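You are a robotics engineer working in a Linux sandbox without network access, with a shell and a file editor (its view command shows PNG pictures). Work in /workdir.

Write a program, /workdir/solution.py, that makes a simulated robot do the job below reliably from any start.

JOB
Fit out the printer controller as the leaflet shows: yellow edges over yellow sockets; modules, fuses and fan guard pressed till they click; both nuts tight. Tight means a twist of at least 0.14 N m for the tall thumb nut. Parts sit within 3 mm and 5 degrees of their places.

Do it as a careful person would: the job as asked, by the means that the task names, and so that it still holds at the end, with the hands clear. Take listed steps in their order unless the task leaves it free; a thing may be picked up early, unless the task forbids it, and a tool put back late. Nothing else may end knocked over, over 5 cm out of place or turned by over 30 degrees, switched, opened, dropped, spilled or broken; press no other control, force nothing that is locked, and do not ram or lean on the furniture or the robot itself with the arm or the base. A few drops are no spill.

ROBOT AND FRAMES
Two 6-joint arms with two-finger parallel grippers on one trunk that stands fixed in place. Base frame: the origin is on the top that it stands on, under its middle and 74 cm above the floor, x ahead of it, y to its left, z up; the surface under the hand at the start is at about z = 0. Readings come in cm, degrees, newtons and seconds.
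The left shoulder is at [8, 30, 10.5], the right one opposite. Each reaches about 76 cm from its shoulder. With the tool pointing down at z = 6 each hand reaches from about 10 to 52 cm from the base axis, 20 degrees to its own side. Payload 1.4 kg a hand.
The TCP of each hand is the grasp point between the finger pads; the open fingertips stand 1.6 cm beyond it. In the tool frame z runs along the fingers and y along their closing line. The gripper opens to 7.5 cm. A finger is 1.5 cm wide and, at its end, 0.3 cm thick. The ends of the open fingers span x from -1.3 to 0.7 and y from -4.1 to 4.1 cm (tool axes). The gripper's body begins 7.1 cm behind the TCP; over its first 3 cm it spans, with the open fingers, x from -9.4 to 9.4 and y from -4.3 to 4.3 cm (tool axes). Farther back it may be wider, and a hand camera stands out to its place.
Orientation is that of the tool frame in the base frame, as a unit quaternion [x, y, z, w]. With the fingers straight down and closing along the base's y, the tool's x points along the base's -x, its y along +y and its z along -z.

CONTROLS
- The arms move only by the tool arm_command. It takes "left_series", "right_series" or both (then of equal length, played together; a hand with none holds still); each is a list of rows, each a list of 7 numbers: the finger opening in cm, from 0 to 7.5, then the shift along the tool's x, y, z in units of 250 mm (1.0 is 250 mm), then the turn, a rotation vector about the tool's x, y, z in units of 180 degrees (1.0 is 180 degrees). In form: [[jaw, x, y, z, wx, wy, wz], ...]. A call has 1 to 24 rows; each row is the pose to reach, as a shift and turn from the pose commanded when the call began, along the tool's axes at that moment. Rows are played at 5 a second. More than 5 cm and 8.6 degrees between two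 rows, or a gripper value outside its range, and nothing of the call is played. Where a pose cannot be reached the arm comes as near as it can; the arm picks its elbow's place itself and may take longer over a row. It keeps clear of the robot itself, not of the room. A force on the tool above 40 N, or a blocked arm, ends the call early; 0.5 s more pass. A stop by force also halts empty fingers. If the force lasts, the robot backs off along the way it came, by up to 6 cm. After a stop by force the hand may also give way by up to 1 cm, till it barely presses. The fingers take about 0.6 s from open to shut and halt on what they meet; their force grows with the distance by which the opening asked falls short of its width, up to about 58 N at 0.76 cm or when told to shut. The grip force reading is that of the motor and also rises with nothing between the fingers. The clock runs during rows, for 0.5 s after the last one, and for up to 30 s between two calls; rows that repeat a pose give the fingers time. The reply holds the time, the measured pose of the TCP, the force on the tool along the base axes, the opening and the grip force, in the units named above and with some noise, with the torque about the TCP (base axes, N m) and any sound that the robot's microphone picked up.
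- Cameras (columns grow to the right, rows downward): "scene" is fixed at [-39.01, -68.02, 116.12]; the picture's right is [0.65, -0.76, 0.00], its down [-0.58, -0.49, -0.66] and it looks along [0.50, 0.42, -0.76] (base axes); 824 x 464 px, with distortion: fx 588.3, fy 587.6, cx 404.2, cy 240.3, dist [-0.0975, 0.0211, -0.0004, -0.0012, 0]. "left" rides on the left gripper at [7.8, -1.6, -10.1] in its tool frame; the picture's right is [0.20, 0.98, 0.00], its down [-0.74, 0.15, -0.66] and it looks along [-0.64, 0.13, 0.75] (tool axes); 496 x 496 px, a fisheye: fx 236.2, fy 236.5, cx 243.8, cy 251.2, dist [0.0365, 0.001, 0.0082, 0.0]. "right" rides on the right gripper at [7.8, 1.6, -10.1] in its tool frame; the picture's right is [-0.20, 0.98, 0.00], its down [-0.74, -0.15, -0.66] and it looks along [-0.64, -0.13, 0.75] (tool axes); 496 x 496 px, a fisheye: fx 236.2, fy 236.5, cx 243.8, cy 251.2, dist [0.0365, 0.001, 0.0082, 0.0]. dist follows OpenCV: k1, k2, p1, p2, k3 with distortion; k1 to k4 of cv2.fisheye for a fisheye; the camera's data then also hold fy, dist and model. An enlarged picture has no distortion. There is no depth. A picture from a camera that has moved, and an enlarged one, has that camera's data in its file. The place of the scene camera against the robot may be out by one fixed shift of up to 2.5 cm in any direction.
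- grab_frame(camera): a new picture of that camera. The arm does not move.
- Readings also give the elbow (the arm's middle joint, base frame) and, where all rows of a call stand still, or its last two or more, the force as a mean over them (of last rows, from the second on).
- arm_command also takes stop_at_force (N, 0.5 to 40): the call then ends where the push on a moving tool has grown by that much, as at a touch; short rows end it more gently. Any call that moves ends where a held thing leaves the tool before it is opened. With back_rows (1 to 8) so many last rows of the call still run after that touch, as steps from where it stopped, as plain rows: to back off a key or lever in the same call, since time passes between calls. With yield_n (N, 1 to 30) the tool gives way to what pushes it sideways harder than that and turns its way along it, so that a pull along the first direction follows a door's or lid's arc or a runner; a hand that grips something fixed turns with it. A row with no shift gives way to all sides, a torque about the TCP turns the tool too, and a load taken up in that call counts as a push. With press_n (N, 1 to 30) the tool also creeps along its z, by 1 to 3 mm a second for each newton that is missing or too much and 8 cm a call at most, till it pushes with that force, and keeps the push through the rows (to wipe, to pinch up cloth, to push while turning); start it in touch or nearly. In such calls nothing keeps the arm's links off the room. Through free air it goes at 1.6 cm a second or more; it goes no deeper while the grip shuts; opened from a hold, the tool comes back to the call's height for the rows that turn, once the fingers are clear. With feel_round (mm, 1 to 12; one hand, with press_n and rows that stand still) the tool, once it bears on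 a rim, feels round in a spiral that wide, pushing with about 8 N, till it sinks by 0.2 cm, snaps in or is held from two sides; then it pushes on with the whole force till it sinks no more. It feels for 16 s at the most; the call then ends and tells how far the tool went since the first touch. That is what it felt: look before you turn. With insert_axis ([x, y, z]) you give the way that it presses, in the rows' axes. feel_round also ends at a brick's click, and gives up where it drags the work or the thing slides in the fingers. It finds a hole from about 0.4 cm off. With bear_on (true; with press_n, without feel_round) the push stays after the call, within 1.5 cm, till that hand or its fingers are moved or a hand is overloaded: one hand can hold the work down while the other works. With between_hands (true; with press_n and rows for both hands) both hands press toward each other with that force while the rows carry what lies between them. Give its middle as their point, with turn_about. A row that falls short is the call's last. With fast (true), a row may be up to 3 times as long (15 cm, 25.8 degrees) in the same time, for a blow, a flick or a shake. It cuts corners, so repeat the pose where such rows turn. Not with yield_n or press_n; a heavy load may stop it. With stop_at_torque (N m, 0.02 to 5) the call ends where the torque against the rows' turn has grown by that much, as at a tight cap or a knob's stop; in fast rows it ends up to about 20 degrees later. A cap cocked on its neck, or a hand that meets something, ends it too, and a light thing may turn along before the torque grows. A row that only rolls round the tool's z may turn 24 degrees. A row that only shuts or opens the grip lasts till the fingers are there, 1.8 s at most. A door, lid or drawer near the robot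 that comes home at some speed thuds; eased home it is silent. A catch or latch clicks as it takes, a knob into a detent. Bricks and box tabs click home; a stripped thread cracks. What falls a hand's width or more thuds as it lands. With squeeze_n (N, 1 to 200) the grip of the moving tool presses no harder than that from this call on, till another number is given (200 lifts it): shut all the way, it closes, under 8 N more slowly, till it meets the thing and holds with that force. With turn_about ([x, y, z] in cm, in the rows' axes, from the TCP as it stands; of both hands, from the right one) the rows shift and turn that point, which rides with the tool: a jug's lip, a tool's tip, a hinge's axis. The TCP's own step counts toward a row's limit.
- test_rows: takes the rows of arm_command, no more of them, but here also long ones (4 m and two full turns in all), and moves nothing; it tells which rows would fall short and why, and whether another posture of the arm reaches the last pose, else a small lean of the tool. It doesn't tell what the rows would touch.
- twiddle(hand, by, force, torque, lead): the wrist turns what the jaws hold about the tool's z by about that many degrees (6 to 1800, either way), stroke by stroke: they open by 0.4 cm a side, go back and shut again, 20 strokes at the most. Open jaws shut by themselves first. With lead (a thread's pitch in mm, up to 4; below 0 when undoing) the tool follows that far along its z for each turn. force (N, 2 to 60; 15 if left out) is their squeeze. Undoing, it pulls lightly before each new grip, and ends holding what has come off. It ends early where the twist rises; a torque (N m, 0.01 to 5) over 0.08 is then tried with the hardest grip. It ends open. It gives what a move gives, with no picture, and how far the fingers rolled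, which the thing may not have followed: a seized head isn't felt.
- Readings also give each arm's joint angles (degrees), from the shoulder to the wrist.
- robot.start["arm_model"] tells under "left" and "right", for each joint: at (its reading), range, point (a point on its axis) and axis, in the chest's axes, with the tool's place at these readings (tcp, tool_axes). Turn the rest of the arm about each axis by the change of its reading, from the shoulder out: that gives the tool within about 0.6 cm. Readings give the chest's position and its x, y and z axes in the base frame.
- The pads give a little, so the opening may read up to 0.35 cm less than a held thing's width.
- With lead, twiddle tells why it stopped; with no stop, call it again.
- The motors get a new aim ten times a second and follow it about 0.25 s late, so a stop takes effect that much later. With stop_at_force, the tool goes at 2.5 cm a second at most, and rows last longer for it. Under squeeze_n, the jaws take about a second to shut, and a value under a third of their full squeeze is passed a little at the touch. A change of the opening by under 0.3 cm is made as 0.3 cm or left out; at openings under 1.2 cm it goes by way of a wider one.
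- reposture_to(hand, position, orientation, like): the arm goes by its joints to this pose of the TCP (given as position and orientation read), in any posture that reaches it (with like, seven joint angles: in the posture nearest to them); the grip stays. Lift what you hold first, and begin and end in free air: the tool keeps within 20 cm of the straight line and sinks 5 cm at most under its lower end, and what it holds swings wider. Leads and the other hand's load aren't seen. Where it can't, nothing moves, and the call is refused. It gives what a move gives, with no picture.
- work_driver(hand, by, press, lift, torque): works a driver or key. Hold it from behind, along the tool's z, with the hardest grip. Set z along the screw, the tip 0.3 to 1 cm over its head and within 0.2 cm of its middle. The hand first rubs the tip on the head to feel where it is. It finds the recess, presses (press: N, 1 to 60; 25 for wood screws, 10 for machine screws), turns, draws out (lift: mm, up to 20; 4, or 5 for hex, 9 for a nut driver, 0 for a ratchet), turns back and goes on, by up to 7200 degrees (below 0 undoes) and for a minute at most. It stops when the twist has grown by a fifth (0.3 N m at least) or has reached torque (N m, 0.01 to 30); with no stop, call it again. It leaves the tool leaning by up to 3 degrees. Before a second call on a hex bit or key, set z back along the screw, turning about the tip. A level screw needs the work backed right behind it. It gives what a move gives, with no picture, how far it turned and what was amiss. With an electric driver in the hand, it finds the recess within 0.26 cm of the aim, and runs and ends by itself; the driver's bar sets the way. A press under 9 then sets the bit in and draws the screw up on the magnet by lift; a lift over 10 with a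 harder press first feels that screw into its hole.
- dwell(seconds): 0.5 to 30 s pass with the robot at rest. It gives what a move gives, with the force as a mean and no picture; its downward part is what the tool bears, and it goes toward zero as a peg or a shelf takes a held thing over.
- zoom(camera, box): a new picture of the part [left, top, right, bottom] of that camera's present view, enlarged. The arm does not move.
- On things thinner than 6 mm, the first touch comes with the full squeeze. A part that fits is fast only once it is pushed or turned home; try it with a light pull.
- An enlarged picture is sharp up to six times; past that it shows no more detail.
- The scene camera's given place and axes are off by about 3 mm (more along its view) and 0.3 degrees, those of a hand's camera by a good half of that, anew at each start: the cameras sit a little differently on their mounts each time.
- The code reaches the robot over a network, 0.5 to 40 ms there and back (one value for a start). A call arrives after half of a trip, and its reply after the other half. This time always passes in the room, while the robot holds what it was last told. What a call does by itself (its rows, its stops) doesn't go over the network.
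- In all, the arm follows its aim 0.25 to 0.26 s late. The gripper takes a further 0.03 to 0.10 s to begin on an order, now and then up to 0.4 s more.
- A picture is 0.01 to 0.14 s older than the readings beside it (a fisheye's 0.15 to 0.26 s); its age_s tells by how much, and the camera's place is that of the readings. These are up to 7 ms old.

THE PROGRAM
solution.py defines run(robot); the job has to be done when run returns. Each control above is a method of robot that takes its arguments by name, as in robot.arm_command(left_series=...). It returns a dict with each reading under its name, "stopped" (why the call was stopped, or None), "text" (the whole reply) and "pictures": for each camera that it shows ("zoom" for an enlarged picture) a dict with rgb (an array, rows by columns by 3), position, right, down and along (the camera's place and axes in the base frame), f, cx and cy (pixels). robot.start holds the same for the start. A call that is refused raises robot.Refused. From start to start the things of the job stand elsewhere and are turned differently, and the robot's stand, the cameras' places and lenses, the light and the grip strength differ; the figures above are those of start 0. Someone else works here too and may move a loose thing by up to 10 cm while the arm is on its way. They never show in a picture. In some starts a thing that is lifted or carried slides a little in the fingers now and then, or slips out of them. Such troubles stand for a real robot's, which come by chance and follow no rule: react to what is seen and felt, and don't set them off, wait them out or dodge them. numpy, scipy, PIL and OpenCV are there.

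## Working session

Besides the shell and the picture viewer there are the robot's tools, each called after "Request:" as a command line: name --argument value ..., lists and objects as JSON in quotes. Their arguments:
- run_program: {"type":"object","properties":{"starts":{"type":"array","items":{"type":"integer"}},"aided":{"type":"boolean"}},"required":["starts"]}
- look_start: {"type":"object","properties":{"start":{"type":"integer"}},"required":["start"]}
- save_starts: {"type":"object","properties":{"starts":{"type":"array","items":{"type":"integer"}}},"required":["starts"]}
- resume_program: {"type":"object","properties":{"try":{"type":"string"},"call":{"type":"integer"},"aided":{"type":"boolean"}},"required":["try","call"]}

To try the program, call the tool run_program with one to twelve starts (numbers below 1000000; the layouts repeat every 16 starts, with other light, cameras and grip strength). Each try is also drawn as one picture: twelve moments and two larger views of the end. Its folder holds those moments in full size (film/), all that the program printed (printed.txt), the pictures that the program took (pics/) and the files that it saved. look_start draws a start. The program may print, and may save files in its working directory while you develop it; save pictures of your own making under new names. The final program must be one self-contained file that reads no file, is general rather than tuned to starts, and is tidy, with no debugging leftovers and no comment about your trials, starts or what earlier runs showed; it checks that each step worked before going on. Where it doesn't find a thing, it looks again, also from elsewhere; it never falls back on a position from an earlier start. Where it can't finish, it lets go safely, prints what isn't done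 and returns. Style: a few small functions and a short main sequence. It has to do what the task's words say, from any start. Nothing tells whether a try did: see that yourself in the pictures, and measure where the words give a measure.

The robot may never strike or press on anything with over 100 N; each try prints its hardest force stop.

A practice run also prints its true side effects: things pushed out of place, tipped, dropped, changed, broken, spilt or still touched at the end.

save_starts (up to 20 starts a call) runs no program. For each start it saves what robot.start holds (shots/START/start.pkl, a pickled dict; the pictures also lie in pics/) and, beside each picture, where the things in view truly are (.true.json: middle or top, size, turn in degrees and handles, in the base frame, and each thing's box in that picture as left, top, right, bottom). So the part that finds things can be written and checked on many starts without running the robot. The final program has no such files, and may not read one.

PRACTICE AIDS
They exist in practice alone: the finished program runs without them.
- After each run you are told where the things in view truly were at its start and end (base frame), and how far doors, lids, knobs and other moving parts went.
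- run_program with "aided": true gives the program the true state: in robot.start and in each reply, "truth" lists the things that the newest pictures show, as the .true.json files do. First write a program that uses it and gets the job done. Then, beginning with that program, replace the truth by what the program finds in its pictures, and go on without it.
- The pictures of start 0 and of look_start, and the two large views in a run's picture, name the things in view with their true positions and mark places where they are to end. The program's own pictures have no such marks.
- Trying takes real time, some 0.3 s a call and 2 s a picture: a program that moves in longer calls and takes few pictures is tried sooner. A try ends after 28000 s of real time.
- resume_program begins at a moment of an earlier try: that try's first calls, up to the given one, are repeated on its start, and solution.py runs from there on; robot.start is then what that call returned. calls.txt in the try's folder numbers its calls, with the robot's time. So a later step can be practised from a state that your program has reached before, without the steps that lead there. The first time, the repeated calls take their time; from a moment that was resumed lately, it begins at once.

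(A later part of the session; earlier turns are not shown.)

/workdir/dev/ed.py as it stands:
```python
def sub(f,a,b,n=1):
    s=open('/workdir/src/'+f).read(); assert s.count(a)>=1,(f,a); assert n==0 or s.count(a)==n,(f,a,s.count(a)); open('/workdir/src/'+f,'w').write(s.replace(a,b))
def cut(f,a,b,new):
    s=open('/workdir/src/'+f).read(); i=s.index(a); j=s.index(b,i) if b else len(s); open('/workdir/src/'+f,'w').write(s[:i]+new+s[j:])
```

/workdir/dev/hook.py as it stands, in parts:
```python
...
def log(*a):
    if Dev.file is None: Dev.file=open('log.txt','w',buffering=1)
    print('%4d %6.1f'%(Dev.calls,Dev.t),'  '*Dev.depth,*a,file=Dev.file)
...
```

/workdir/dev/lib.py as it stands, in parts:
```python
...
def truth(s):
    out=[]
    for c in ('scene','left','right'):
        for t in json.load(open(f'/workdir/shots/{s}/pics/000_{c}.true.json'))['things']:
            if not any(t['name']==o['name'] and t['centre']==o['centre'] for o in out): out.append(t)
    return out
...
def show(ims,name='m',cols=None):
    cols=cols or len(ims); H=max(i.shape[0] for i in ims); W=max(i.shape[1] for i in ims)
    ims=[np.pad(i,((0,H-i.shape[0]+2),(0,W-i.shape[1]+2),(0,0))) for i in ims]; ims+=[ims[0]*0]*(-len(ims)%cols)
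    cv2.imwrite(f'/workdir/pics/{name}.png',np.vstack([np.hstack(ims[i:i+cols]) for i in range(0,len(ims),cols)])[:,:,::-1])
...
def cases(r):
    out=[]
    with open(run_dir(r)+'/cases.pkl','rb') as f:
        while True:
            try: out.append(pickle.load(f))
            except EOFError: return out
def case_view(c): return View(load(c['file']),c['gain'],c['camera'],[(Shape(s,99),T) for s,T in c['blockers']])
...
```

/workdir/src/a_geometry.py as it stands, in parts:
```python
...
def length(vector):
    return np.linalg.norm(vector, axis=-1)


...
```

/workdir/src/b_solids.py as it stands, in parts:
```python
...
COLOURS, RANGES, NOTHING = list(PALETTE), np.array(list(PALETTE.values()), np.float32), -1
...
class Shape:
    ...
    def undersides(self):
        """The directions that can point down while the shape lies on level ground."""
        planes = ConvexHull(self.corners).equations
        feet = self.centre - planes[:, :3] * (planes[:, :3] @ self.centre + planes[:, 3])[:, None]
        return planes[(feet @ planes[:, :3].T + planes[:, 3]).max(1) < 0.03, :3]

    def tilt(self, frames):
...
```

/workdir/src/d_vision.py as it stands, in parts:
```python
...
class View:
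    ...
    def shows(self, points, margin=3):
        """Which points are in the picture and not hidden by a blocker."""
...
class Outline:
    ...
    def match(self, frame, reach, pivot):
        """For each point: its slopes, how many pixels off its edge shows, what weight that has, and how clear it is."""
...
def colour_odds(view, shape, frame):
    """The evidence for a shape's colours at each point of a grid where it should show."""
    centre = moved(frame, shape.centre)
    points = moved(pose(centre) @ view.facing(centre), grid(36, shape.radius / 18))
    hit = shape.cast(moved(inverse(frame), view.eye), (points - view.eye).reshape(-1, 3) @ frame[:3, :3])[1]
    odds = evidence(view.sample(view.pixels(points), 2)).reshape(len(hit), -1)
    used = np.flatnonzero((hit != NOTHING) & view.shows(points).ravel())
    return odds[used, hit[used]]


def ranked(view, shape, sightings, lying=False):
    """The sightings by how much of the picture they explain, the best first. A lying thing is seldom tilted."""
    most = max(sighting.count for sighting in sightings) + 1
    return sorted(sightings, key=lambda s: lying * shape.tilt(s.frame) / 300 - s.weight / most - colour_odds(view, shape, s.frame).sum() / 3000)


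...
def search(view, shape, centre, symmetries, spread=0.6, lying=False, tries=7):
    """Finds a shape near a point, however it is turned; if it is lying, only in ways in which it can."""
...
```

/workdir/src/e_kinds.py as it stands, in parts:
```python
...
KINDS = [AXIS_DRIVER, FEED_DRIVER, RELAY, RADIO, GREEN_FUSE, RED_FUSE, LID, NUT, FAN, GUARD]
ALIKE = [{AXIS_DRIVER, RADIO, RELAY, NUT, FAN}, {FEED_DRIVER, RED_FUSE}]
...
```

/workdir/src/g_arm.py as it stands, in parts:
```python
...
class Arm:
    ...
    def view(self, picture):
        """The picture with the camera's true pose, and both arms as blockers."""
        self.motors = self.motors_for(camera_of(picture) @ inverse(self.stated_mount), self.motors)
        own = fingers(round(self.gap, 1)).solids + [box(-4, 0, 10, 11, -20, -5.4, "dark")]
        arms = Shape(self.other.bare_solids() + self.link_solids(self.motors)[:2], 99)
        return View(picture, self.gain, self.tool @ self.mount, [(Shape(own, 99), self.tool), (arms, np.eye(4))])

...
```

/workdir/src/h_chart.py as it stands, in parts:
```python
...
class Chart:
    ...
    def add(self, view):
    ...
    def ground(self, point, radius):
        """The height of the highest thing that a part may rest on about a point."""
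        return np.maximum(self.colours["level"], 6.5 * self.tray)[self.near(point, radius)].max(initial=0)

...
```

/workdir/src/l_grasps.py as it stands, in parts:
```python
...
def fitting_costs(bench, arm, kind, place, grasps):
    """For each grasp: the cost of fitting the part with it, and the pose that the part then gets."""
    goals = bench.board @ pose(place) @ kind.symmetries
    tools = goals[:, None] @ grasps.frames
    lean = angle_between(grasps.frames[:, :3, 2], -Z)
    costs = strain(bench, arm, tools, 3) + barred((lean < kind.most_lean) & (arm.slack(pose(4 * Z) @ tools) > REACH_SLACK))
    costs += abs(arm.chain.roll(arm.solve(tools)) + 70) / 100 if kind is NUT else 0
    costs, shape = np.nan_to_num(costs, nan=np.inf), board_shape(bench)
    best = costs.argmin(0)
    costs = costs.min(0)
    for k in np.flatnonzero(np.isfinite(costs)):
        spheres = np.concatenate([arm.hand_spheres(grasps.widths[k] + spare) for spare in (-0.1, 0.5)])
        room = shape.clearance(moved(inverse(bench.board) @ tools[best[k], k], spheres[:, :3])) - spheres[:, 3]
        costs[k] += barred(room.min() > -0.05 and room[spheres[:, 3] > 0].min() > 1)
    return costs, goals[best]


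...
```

```bash
cd /workdir/dev; python - <<'EOF'
from ed import *
sub('b_solids.py','''        """The directions that can point down while the shape lies on level ground."""
        planes = ConvexHull(self.corners).equations
        feet = self.centre - planes[:, :3] * (planes[:, :3] @ self.centre + planes[:, 3])[:, None]
        return planes[(feet @ planes[:, :3].T + planes[:, 3]).max(1) < 0.03, :3]
''','''        """The directions that can point down while the shape lies on level ground, and not on a narrow edge."""
        planes = ConvexHull(self.corners).equations
        heights = -planes[:, :3] @ self.centre - planes[:, 3]
        feet = self.centre + planes[:, :3] * heights[:, None]
        return planes[((feet @ planes[:, :3].T + planes[:, 3]).max(1) < 0.03) & (heights < heights.min() + 1.05), :3]
''')
sub('l_grasps.py','np.nan_to_num(costs, nan=np.inf)','np.where(np.isnan(costs), np.inf, costs)')
sub('d_vision.py','''    """The evidence for a shape's colours at each point of a grid where it should show."""''','''    """For each of a shape's colours, the evidence at the points of a grid where it should show."""''')
sub('d_vision.py','''    used = np.flatnonzero((hit != NOTHING) & view.shows(points).ravel())
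    return odds[used, hit[used]]
''','''    hit[~view.shows(points).ravel()] = NOTHING
    return [odds[hit == colour, colour] for colour in np.unique(shape.colours)]


def colour_match(view, shape, frame):
    return sum(map(np.sum, colour_odds(view, shape, frame))) / 3000
''')
sub('d_vision.py','colour_odds(view, shape, s.frame).sum() / 3000','colour_match(view, shape, s.frame)')
EOF
cat > i1.py <<'EOF'
from lib import *
import re,multiprocessing as mp
NAMES={'axis driver':'axis driver','feed driver':'feed driver','heater relay':'relay','radio module':'radio','red fuse':'red fuse','green fuse':'green fuse','controller lid':'lid','tall thumb nut':'thumb nut','cooling fan':'fan','fan guard':'fan guard'}
def jobs():
    for run in sorted(glob.glob('/workdir/runs/0[12]*')):
        if not os.path.exists(run+'/cases.pkl') or os.path.basename(run)<'015' or os.path.basename(run)[:3] in('016','017','018'): continue
        s=int(run.split('start')[1]); T=[(NAMES[t['name']],np.array(t['centre'])) for t in truth(s%16) if t['name'] in NAMES]
        calls={int(m[1])+1:m[2] for l in open(run+'/log.txt') if (m:=re.match(r'\s*(\d+) +[\d.]+ +identify +\w+ ([a-z ]+) \[',l))}; seen=set()
        for c in cases(run):
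            if c['call'] in calls and c['fn']=='search' and c['call'] not in seen:
                seen.add(c['call']); p=c['args'][0]; n,q=min(T,key=lambda t:length(t[1][:2]-p[:2]))
                yield run,c,calls[c['call']],n if length(q[:2]-p[:2])<2.2 else None
def work(j):
    run,c,want,true=j; v=case_view(c); kind=next(k for k in KINDS if k.name==want); out=[]
    for k in [kind]+[o for o in KINDS if o is not kind and any({kind,o}<=g for g in ALIKE)]:
        p=np.r_[c['args'][0][:2],k.lying_height]; s=search(v,k.shape,p,k.symmetries,.8+.15*k.shape.radius,True)
        out.append((k.name,s.frame,s.share,s.count))
    return os.path.basename(run),c,want,true,out
if __name__=='__main__':
    J=list(jobs()); print(len(J))
    with mp.Pool(2) as p: R=p.map(work,J,1)
    pickle.dump(R,open('ident.pkl','wb'))
EOF
export OMP_NUM_THREADS=1 OPENBLAS_NUM_THREADS=1; time python i1.py
```

```text
181
real	6m14.976s
user	11m19.984s
sys	0m0.912s
```

```bash
cd /workdir; ls; ls src dev; wc -l src/*; cat src/d_vision.py
```

```text
dev
pics
runs
shots
solution.py
src
start0
dev:
__pycache__
ba.py
benches
board0.pkl
board1.pkl
build.py
c1.py
c2.py
c3.py
c4.py
c5.py
c6.py
c7.py
cal_008_start0.pkl
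cal_008_start16.pkl
cal_008_start32.pkl
cs.py
driver1.pkl
ed.py
ex.py
f1.py
f2.py
f3.py
f4.py
f5.py
f6.py
f7.py
fan1.pkl
fuse1.pkl
guard1.pkl
hook.py
i1.py
ident.pkl
lg
lib.py
lid1.pkl
mont.py
n1.py
nut1.pkl
old_solids.py
p1.py
p2.py
p3.py
pm.py
r_fric.py
r_full.py
r_play.py
r_res.py
r_survey.py
r_try.py
radio1.pkl
relay1.pkl
res
sm
src_before_refactor
t1.py
t2.py
t3.py
t4.py
t5.py
t6.py
t7.py
t8.py
t9.py
v1.py
x2.py

src:
a_geometry.py
b_solids.py
c_models.py
d_vision.py
e_kinds.py
f_chain.py
g_arm.py
h_chart.py
i_bench.py
j_survey.py
k_finding.py
l_grasps.py
m_handling.py
n_fitting.py
o_main.py
    89 src/a_geometry.py
   132 src/b_solids.py
    91 src/c_models.py
   245 src/d_vision.py
    59 src/e_kinds.py
    47 src/f_chain.py
   242 src/g_arm.py
   120 src/h_chart.py
   121 src/i_bench.py
   143 src/j_survey.py
   105 src/k_finding.py
   162 src/l_grasps.py
   179 src/m_handling.py
   166 src/n_fitting.py
    49 src/o_main.py
  1950 total
# ---------------------------------------------------------------- finding a shape in a picture

CELLS, FINER = 28, 3  # a template's width in cells, and the pixels across a cell
OVERRUN = 0.8  # how much less an outer edge counts where the shape's own colour goes on beyond it


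class View:
    """A picture, the pose of its camera and the shapes that are known to be in the way."""

    def __init__(self, picture, gain, camera, blockers=()):
        self.rgb = (picture["rgb"] * (gain / 255)).astype(np.float32)
        self.focal, self.middle, self.fisheye = picture["f"], np.array([picture["cx"], picture["cy"]]), picture.get("dist")
        self.camera, self.blockers, self.blurs = camera, list(blockers), {}

    @property
    def eye(self):
        return self.camera[:3, 3]

    def pixels(self, points):
        return self.project(moved(inverse(self.camera), points))

    def project(self, local):
        if self.fisheye is None:
            return self.middle + self.focal * local[..., :2] / np.maximum(local[..., 2:], 1e-3)
        angle = np.arctan2(length(local[..., :2]), local[..., 2]).clip(0, 1.6)[..., None]
        return self.middle + self.focal * unit(local[..., :2]) * angle * np.polyval([*self.fisheye[::-1], 1], angle ** 2)

    def shows(self, points, margin=3):
        """Which points are in the picture and not hidden by a blocker."""
        pixels, flat = self.pixels(points), points.reshape(-1, 3)
        shown = ((pixels > margin) & (pixels < np.array(self.rgb.shape[1::-1]) - 1 - margin)).all(-1)
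        for shape, frame in self.blockers:
            rays = (flat - self.eye) @ frame[:3, :3]
            shown &= (shape.cast(moved(inverse(frame), self.eye), rays)[0] > 1).reshape(shown.shape)
        return shown

    def sample(self, pixels, step):
        """The colours at pixels that lie about a step apart."""
        level = max(0, round(2 * np.log2(max(step, 1))))
        if level not in self.blurs:
            self.blurs[level] = cv2.GaussianBlur(self.rgb, (0, 0), 0.6 * 2 ** (level / 2))
        return cv2.remap(self.blurs[level], pixels.astype(np.float32), None, cv2.INTER_LINEAR, borderMode=cv2.BORDER_REPLICATE)

    def facing(self, point):
        """Axes that look from the camera straight at a point."""
        return frame_along(point - self.eye, self.camera[:3, 0])


def grid(count, step):
    """A square of points about the origin of the xy plane."""
    line = (np.arange(count) - (count - 1) / 2) * step
    return np.stack([*np.meshgrid(line, line), np.zeros((count, count))], -1)


def pooled(image):
    return cv2.resize(image, None, fx=1 / FINER, fy=1 / FINER, interpolation=cv2.INTER_AREA).reshape(
        len(image) // FINER, len(image) // FINER, -1)


def evidence(rgb):
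    """For each colour, the log odds that a pixel shows it rather than some background."""
    alike = likeness(rgb, RANGES)
    odds = np.log((alike + 0.03) / ((alike * BACKGROUND).max(-1, keepdims=True) + 0.03))
    return odds * (np.array(COLOURS) != "hole")


def patch(view, frame, cell, cells, colours):
    """Evidence of colours and of edge directions in a square that faces the camera."""
    points = moved(frame, grid(cells * FINER, cell / FINER))
    rgb = view.sample(view.pixels(points), cell / FINER * view.focal / length(frame[:3, 3] - view.eye))
    across, down = (cv2.Sobel(rgb ** 0.75, -1, *order) / 8 for order in ((1, 0), (0, 1)))
    edges = np.dstack([(across ** 2 - down ** 2).sum(2), 2 * (across * down).sum(2)])
    edges = cv2.GaussianBlur(edges / (length(edges)[..., None] + 0.02 ** 2), (0, 0), 0.6 * FINER)
    shown = view.shows(moved(frame, grid(cells, cell)))
    return pooled(np.dstack([evidence(rgb)[..., colours], edges])) * shown[..., None]


def open_edges(shape, eye, among):
    """Those of some edge points that the shape doesn't hide itself."""
    rays = shape.points[among] - eye
    return among[(1 - shape.cast(eye, rays)[0]) * length(rays) < 0.012]


def template(shape, frame, distance, cell):
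    """What patch() should show of a shape that has this pose in the patch's frame."""
    eye, back = np.array([0, 0, -distance]), inverse(frame)
    hit = shape.cast(moved(back, eye), (grid(CELLS * 2, cell / 2) - eye).reshape(-1, 3) @ frame[:3, :3])[1]
    cover = (hit[:, None] == np.unique(shape.colours)).reshape(CELLS, 2, CELLS, 2, -1).mean((1, 3))
    shown = open_edges(shape, moved(back, eye), shape.facing_edges(moved(back, eye)))
    start, end = (moved(frame, shape.points[shown] + share * shape.tangents[shown]) - eye for share in (0, 0.01))
    start, end = (points[:, :2] / points[:, 2:] * distance / cell + CELLS / 2 for points in (start, end))
    inside = ((start > 0) & (start < CELLS)).all(1)
    direction = (end - start)[inside] @ (1, 1j)
    edges = np.zeros((CELLS, CELLS), complex)
    np.add.at(edges, tuple(start[inside].astype(int).T[::-1]), -(direction / (abs(direction) + 1e-9)) ** 2)
    edges *= 6 / np.maximum(abs(edges), 1)
    return np.dstack([cover, edges.real, edges.imag]).astype(np.float32)


def best_shifts(view, shape, templates, frame, cell, spread):
    """For each template its best score, and where in the frame's plane it lies then."""
    extra = int(np.ceil(spread / cell))
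    features = patch(view, frame, cell, CELLS + 2 * extra, np.unique(shape.colours))
    windows = np.lib.stride_tricks.sliding_window_view(features, templates.shape[1:])
    scores = templates.reshape(len(templates), -1) @ windows.reshape((2 * extra + 1) ** 2, -1).T
    return scores.max(1), grid(2 * extra + 1, cell).reshape(-1, 3)[scores.argmax(1)]


class Outline:
    """The edge points of a shape that a view should show, with the colours on either side of each."""

    def __init__(self, view, shape, frame, most=700):
        eye = moved(inverse(frame), view.eye)
        among = shape.facing_edges(eye)
        among = among[view.shows(moved(frame, shape.points[among]), 5)]
        self.thinning = len(among) // (2 * most) + 1
        among = open_edges(shape, eye, among[:: self.thinning])
        self.view, self.points, self.tangents = view, shape.points[among], shape.tangents[among]
        rays = self.points - eye
        aside = unit(np.cross(self.tangents, rays)) * length(rays)[:, None] * 1.5 / view.focal
        sides = shape.cast(eye, np.concatenate([rays - aside, rays + aside]))[1].reshape(2, -1)
        self.ranges = RANGES[np.where(sides == NOTHING, sides[::-1], sides)][:, :, None, None]
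        self.bare = (sides == NOTHING)[..., None]

    def match(self, frame, reach, pivot):
        """For each point: its slopes, how many pixels off its edge shows, what weight that has, and how clear it is."""
        pixels = self.view.pixels(moved(frame, self.points))
        tangents = unit(self.view.pixels(moved(frame, self.points + 0.01 * self.tangents)) - pixels)
        normals, step = tangents[:, ::-1] * (1, -1), max(0.75, reach / 5)
        offsets = np.arange(-int(2 * reach / step) - 2, int(2 * reach / step) + 3) * step
        line = pixels[:, None] + offsets[:, None] * normals[:, None]
        one, other = (self.view.sample(line + side * max(step, 1) * tangents[:, None], step) for side in (-1, 1))
        rgb = (one + other) / 2
        across = length(np.gradient(rgb ** 0.75, axis=1)) * max(1, 1 / step)
        crossing = across > length(one ** 0.75 - other ** 0.75)
        peak = (across >= np.roll(across, 1, 1)) & (across > np.roll(across, -1, 1)) & (abs(offsets) < offsets[-2])
        alike = np.array([np.roll(likeness(rgb, ranges)[..., 0], shift, 1) for ranges, shift in zip(self.ranges, (2, -2))])
        strength = peak * crossing * np.where(self.bare, 1, 0.25 + 0.75 * alike).prod(0) * across ** 2 / (across ** 2 + 0.018 ** 2)
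        weights = strength * (1 - OVERRUN * self.bare * alike).prod(0) * np.exp(-0.5 * (offsets / reach) ** 2)
        rows, best = np.arange(len(pixels)), weights.argmax(1).clip(1, len(offsets) - 2)
        low, top, high = (across[rows, best + k] for k in (-1, 0, 1))
        found = offsets[best] + step * np.clip(0.5 * (low - high) / np.minimum(low - 2 * top + high, -1e-9), -0.5, 0.5)
        return self.slopes(frame, normals, pivot), found, weights[rows, best] ** 2 / (weights.sum(1) + 0.03), strength[rows, best]

    def slopes(self, frame, normals, pivot):
        """How many pixels each edge moves for a shift of the shape and for a turn about the pivot."""
        local = inverse(self.view.camera) @ frame
        points = moved(local, self.points)
        pull = np.column_stack([normals, -(normals * points[:, :2]).sum(1) / points[:, 2]]) @ local[:3, :3]
        pull *= self.view.focal / points[:, 2:]
        return np.hstack([pull, np.cross(self.points - pivot, pull)])


@dataclass
class Sighting:
    frame: np.ndarray
    share: float = 0.0  # of the edge points that should show, how many were found
    count: int = 0

    @property
    def weight(self):
        return (self.share - 0.12) * self.count


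def fit(view, shape, start, reach, leeway=(0.5, 10), also=()):
    """Draws a shape's edges onto those of a picture, and of any further ones, from about reach cm away. What they leave
    open stays within about the leeway (cm, degrees) of the start."""
    frame, stiffness = start, 1 / np.repeat([leeway[0], np.radians(leeway[1])], 3) ** 2
    first = max(2.0, reach * view.focal / length(moved(start, shape.centre) - view.eye))
    for count, reach in enumerate([*np.geomspace(first, 1.5, 7), 1.5]):
        if count % 3 == 0:
            outlines = [outline for each in (view, *also) if len((outline := Outline(each, shape, frame)).points) >= 12]
            if not outlines:
                return Sighting(start)
            pivot = pose(outlines[0].points.mean(0))
        slopes, found, weights, strength = map(np.concatenate, zip(*(outline.match(frame, reach, pivot[:3, 3]) for outline in outlines)))
        home, change = to_twist(inverse(frame @ pivot) @ start @ pivot), np.zeros(6)
        for _ in range(5):
            weighted = slopes.T * (weights / (0.16 * reach ** 2 + (found - slopes @ change) ** 2))
            change = np.linalg.solve(weighted @ slopes + np.diag(stiffness), weighted @ found + stiffness * home)
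        frame = frame @ pivot @ from_twist(change) @ inverse(pivot)
    return Sighting(frame, np.mean(strength * np.exp(-0.5 * (found - slopes @ change) ** 2)), len(found) * outlines[0].thinning)


def colour_odds(view, shape, frame):
    """For each of a shape's colours, the evidence at the points of a grid where it should show."""
    centre = moved(frame, shape.centre)
    points = moved(pose(centre) @ view.facing(centre), grid(36, shape.radius / 18))
    hit = shape.cast(moved(inverse(frame), view.eye), (points - view.eye).reshape(-1, 3) @ frame[:3, :3])[1]
    odds = evidence(view.sample(view.pixels(points), 2)).reshape(len(hit), -1)
    hit[~view.shows(points).ravel()] = NOTHING
    return [odds[hit == colour, colour] for colour in np.unique(shape.colours)]


def colour_match(view, shape, frame):
    return sum(map(np.sum, colour_odds(view, shape, frame))) / 3000


def ranked(view, shape, sightings, lying=False):
    """The sightings by how much of the picture they explain, the best first. A lying thing is seldom tilted."""
    most = max(sighting.count for sighting in sightings) + 1
    return sorted(sightings, key=lambda s: lying * shape.tilt(s.frame) / 300 - s.weight / most - colour_match(view, shape, s.frame))


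def track(view, shape, guesses, spread, focus=None, radius=None, leeway=(0.5, 10), tries=1):
    """Finds a shape within spread cm of one of some poses, judged by what lies within radius of its focus."""
    focus, cell = shape.centre if focus is None else focus, 2 * (radius or shape.radius) / CELLS
    centre = moved(guesses[0], focus)
    frame = pose(centre) @ view.facing(centre)
    templates = np.array([template(shape, inverse(frame) @ guess, length(centre - view.eye), cell) for guess in guesses])
    scores, shifts = best_shifts(view, shape, templates, frame, cell, spread)
    starts = [pose(frame[:3, :3] @ shifts[k]) @ guesses[k] for k in np.argsort(-scores)[:tries]]
    return max((fit(view, shape, start, cell, leeway) for start in starts), key=lambda sighting: sighting.weight)


def attitudes(count):
    """Turns that show a thing from evenly spread sides."""
    heights, angles = np.linspace(-1, 1, 2 * count + 1)[1::2], np.arange(count) * np.pi * (3 - np.sqrt(5))
    sides = np.column_stack([np.sqrt(1 - heights ** 2) * np.cos(angles), np.sqrt(1 - heights ** 2) * np.sin(angles), heights])
    return inverse(frame_along(sides, X + 0.01 * Y))


@functools.cache
def all_round(shape):
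    frames = attitudes(140) @ pose(-shape.centre)
    return frames, np.array([template(shape, frame, 16, 2 * shape.radius / CELLS) for frame in frames])


def search(view, shape, centre, symmetries, spread=0.6, lying=False, tries=7):
    """Finds a shape near a point, however it is turned; if it is lying, only in ways in which it can."""
    frames, templates = all_round(shape)
    cell, found, starts = 2 * shape.radius / CELLS, [], []
    for spin in range(0, 360, 15):
        frame = pose(centre) @ view.facing(centre) @ turn(Z, spin)
        among = lying * shape.tilt(frame @ frames) < 35
        scores, shifts = best_shifts(view, shape, templates[among], frame, cell, spread)
        found += zip(scores, frame @ pose(shifts) @ frames[among])
    for _, start in sorted(found, key=lambda entry: -entry[0])[:400]:
        start = shape.laid_level(start) if lying and len(starts) % 3 < 2 else start
        if len(starts) < tries and all(apart(start @ symmetries, other)[1].min() > 22 for other in starts):
            starts.append(start)
    rough = ranked(view, shape, [fit(view, shape, start, 1.3 * cell, (1, 15)) for start in starts], lying)
    nudges = [turn(axis, 9, shape.centre) for axis in (X, -X, Y, -Y, Z, -Z)] + [turn(Z, 180)]
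    starts = [sighting.frame for sighting in rough[:3]] + [rough[0].frame @ nudge for nudge in nudges] + [shape.laid_level(rough[0].frame)] * lying
    return ranked(view, shape, rough[:1] + [fit(view, shape, start, cell, (1, 15)) for start in starts], lying)[0]
```

```bash
cd /workdir; cat src/e_kinds.py src/k_finding.py; cat dev/i1.py
```

```text
# ---------------------------------------------------------------- kinds of parts, and the leaflet's steps

def turns(count):
    return turn(Z, np.arange(count) * 360 / count)


@dataclass(eq=False)
class Kind:
    name: str
    shape: Shape
    looks: dict  # square cm of each colour that it shows on the chart, the telling one first
    lying_height: float  # of its middle, as it lies about
    top: tuple  # taken from above: the height of the fingertips, and its widths along x and y there
    side: tuple = ()  # taken from the side: the height of the fingers' edge, and its widths there
    ways_round: int = 1  # in how many turns about its z it fits
    entry: float = 0.6  # how far above its place it first meets what takes it
    clicks: bool = True
    rises: tuple = (0,)  # how much higher it may also be taken from above
    most_lean: float = 42  # of the tool that fits it
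    reversible: bool = False
    seating: float = 0.35  # how far above its place it may be, once it has gone in

    @property
    def symmetries(self):
        return turns(self.ways_round)

    @property
    def likenesses(self):
        """All turns that leave it looking the same."""
        return np.concatenate([self.symmetries @ turn(X, flip, self.shape.centre) for flip in (0, 180)[: 1 + self.reversible]])


def driver(name, colour):
    return Kind(name, Shape(driver_solids(colour)), {colour: 2.2, "yellow": 0.6}, 0.9, (1.4, 1.4, 1.07), (1.2, 2.03, 1.51), rises=(0, 0.25))


def fuse(colour):
    return Kind(f"{colour} fuse", Shape(fuse_solids(colour), 0.07), {colour: 2.2}, 0.4, (1.25, 0.5, 1.9), (1.15, 0.38, 1.9), 2, rises=(0, 0.15))


AXIS_DRIVER, FEED_DRIVER = driver("axis driver", "blue"), driver("feed driver", "red")
GREEN_FUSE, RED_FUSE = fuse("green"), fuse("red")
RELAY = Kind("relay", Shape(relay_solids()), dict(dull=3.8, yellow=0.2), 0.9, (1.55, 1.87, 1.56), (1.4, 1.87, 1.56), rises=(0, 0.25))
RADIO = Kind("radio", Shape(radio_solids()), dict(blue=1.8, dull=4.3), 0.9, (0.35, 2.89, 2.39), (1.2, 2.89, 2.39), rises=(0, 0.35))
LID = Kind("lid", Shape(lid_solids(), 0.2), dict(teal=12, dull=3), 3.1, (3.45, 4.8, 4.8), (), 2, 1.47, False)
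NUT = Kind("thumb nut", Shape(nut_solids()), dict(dull=6, yellow=0.3), 1, (2.9, 1.92, 1.92), (2.2, 1.92, 1.92), 24, 0.8, False, most_lean=7, seating=0.55)
FAN = Kind("fan", Shape(fan_solids()), dict(dull=13), 0.5, (0.15, 4.02, 4.02), (0.9, 4.02, 4.02), 4, 1.6, False)
GUARD = Kind("fan guard", Shape(guard_solids()), dict(yellow=17), 0.4, (0.12, 4.2, 4.2), (), 2, reversible=True)
KINDS = [AXIS_DRIVER, FEED_DRIVER, RELAY, RADIO, GREEN_FUSE, RED_FUSE, LID, NUT, FAN, GUARD]
ALIKE = [{AXIS_DRIVER, RADIO, RELAY, NUT, FAN}, {FEED_DRIVER, RED_FUSE}]
BOARD = Shape(board_solids(), 0.15)
LEAFLET = Shape(placed(turn(Y, -63), [box(14.85, 0, 29.7, 42, -0.1, 0, "light")]), 0.5)

LID_REST = 1.6
STEPS = ([(AXIS_DRIVER, (*spot, SEATED)) for spot in DRIVER_SPOTS[:3]] + [(FEED_DRIVER, (*DRIVER_SPOTS[3], SEATED))]
         + [(RELAY, (*spot, SEATED)) for spot in RELAY_SPOTS] + [(RADIO, (*RADIO_SPOT, SEATED))]
         + [(GREEN_FUSE, (*FUSE_SPOTS["green"], SEATED)), (RED_FUSE, (*FUSE_SPOTS["red"], SEATED))]
         + [(LID, (0, 0, LID_REST)), (NUT, (0, STUD_Y, 2.3)), (NUT, (0, -STUD_Y, 2.3))]
         + [(FAN, (0, 0, LID_REST + 4.59)), (GUARD, (0, 0, LID_REST + 5.59))])
# ---------------------------------------------------------------- finding a part

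SURE, LIKELY, SEEN = 0.42, 0.3, 0.25  # shares of a part's edges that show: beyond doubt, enough to name it, enough to follow it


def middle(kind, frame):
    return moved(frame, kind.shape.centre)


def look_at(bench, arm, point, distances=(20, 33)):
    """Brings a camera near a point, somewhat aslant, and takes what it shows into the chart."""
    if abs(point[1] - arm.other.tool[1, 3]) < 45:
        bench.park(arm.other)
    tools = bench.viewpoints(arm, point, distances)
    rays = (tools @ arm.mount)[:, :3, 3] - point
    bench.go_to_best(arm, tools, bench.effort(arm, tools) + length(rays) / 3 + abs(angle_between(rays, Z) - 25) / 8)
    bench.chart.add(bench_view(bench, arm))


def grounded(bench, kind, eye, frame):
    """A pose slid along the line of sight till the part rests on what is under it."""
    centre, lowest = middle(kind, frame), moved(frame, kind.shape.corners)[:, 2].min()
    rise = np.clip(lowest, -0.1, bench.chart.ground(centre, kind.shape.radius) + 0.1) - lowest
    return pose((centre - eye) * rise / (centre - eye)[2]) @ frame


def is_loose(bench, kind, eye, frame):
    """Whether a part could be lying like this, and isn't one of those that have been fitted."""
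    fitted = [moved(bench.board, place) for _, place in bench.fitted]
    return (apart(frame, grounded(bench, kind, eye, frame))[0] < 0.07 * length(frame[:3, 3] - eye)
            and all(length(frame[:3, 3] - place) > 0.8 for place in fitted))


def identify(bench, arm, kind, point):
    """The kind of the part at a point, which is thought to be of the kind given, and its pose; or None, None."""
    view, best = arm.close_view(point, 1.2 * kind.shape.radius + 2), (0, None, None)
    rivals = [other for other in KINDS if other is not kind and {kind, other} <= next((group for group in ALIKE if kind in group), set())]
    for other in [kind, *rivals]:
        centre = point + (other.lying_height - 0.6) * Z
        seen = search(view, other.shape, centre, other.symmetries, 0.8 + 0.15 * other.shape.radius, True)
        odds = colour_odds(view, other.shape, seen.frame)
        if seen.share > LIKELY and odds.mean() > 0.3 and is_loose(bench, other, view.eye, seen.frame):
            likes = grounded(bench, other, view.eye, seen.frame) @ other.likenesses
            best = max(best, (seen.share * odds.mean() * other.shape.radius, other, likes[likes[:, 2, 2].argmax()]), key=lambda entry: entry[0])
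    return best[1:]


def inspect(bench, arm, kind, point):
    """Looks for a part about a point; gives its pose, or None. What else is found there is noted."""
    look_at(bench, arm, point, (30, 40) if kind is LID else (20, 33))
    nearby = [spot for spot in bench.chart.spots(kind) if length(spot[:2] - point[:2]) < 2 + 0.3 * kind.shape.radius]
    point = min(nearby, key=lambda spot: length(spot - point), default=point)
    found, frame = identify(bench, arm, kind, point)
    bench.note(point if found is None else middle(found, frame) - (found.lying_height - 0.6) * Z, found)
    return frame if found is kind else None


def leads(bench, kind):
    """Points to look at: where the kind was seen, then likely spots that haven't been looked at."""
    spots = [spot for spot in bench.chart.spots(kind) if all(length(spot[:2] - point[:2]) > 2.2 for point, _ in bench.notes)]
    return [point for point, found in bench.notes[::-1] if found is kind] + spots


def find(bench, kind):
    """A loose part's pose, and the arm that saw it."""
    for _ in range(3):
        for _ in range(9):
            points = leads(bench, kind)
            if not points:
                break
            arm = bench.nearest(points[0])
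            bench.note(points[0], None)
            with contextlib.suppress(NoWay):
                frame = inspect(bench, arm, kind, points[0])
                if frame is not None:
                    return arm, frame
        chart_anew(bench)
    raise Missing("a part isn't to be found")


def tilted(kind, frame, axis, step, count):
    """A pose, and the same turned about its middle by up to so many steps either way."""
    return turn(axis, step * np.array(sorted(range(-count, count + 1), key=abs)), middle(kind, frame)) @ frame


def follow(view, kind, guesses, spread, lying=False):
    """A part's pose near the first of some guesses."""
    shape, guess = kind.shape, guesses[0]
    seen = track(view, shape, guesses, spread, tries=3)
    if lying and shape.tilt(seen.frame) > 8:
        seen = ranked(view, shape, [seen, fit(view, shape, shape.laid_level(seen.frame), 0.15)], True)[0]
    if seen.share < SURE:
        seen = ranked(view, shape, [seen, search(view, shape, middle(kind, guess), kind.symmetries, spread, lying)], lying)[0]
    if kind.ways_round == 1:
        turned = fit(view, shape, seen.frame @ turn(Z, 180, shape.centre * (0, 1, 0)), 0.1)
        seen = turned if turned.share > seen.share + 0.06 else seen
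    if seen.share < SEEN or colour_odds(view, shape, seen.frame).mean() < 0.15:
        raise Setback("a part is out of sight")
    return like(kind, seen.frame, guess)


def like(kind, frame, guess):
    """Of the poses in which a part looks the same as in one, the nearest to a guess."""
    likes = frame @ kind.likenesses
    return likes[apart(likes, guess)[1].argmin()]
from lib import *
import re,multiprocessing as mp
NAMES={'axis driver':'axis driver','feed driver':'feed driver','heater relay':'relay','radio module':'radio','red fuse':'red fuse','green fuse':'green fuse','controller lid':'lid','tall thumb nut':'thumb nut','cooling fan':'fan','fan guard':'fan guard'}
def jobs():
    for run in sorted(glob.glob('/workdir/runs/0[12]*')):
        if not os.path.exists(run+'/cases.pkl') or os.path.basename(run)<'015' or os.path.basename(run)[:3] in('016','017','018'): continue
        s=int(run.split('start')[1]); T=[(NAMES[t['name']],np.array(t['centre'])) for t in truth(s%16) if t['name'] in NAMES]
        calls={int(m[1])+1:m[2] for l in open(run+'/log.txt') if (m:=re.match(r'\s*(\d+) +[\d.]+ +identify +\w+ ([a-z ]+) \[',l))}; seen=set()
        for c in cases(run):
            if c['call'] in calls and c['fn']=='search' and c['call'] not in seen:
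                seen.add(c['call']); p=c['args'][0]; n,q=min(T,key=lambda t:length(t[1][:2]-p[:2]))
                yield run,c,calls[c['call']],n if length(q[:2]-p[:2])<2.2 else None
def work(j):
    run,c,want,true=j; v=case_view(c); kind=next(k for k in KINDS if k.name==want); out=[]
    for k in [kind]+[o for o in KINDS if o is not kind and any({kind,o}<=g for g in ALIKE)]:
        p=np.r_[c['args'][0][:2],k.lying_height]; s=search(v,k.shape,p,k.symmetries,.8+.15*k.shape.radius,True)
        out.append((k.name,s.frame,s.share,s.count))
    return os.path.basename(run),c,want,true,out
if __name__=='__main__':
    J=list(jobs()); print(len(J))
    with mp.Pool(2) as p: R=p.map(work,J,1)
    pickle.dump(R,open('ident.pkl','wb'))
```

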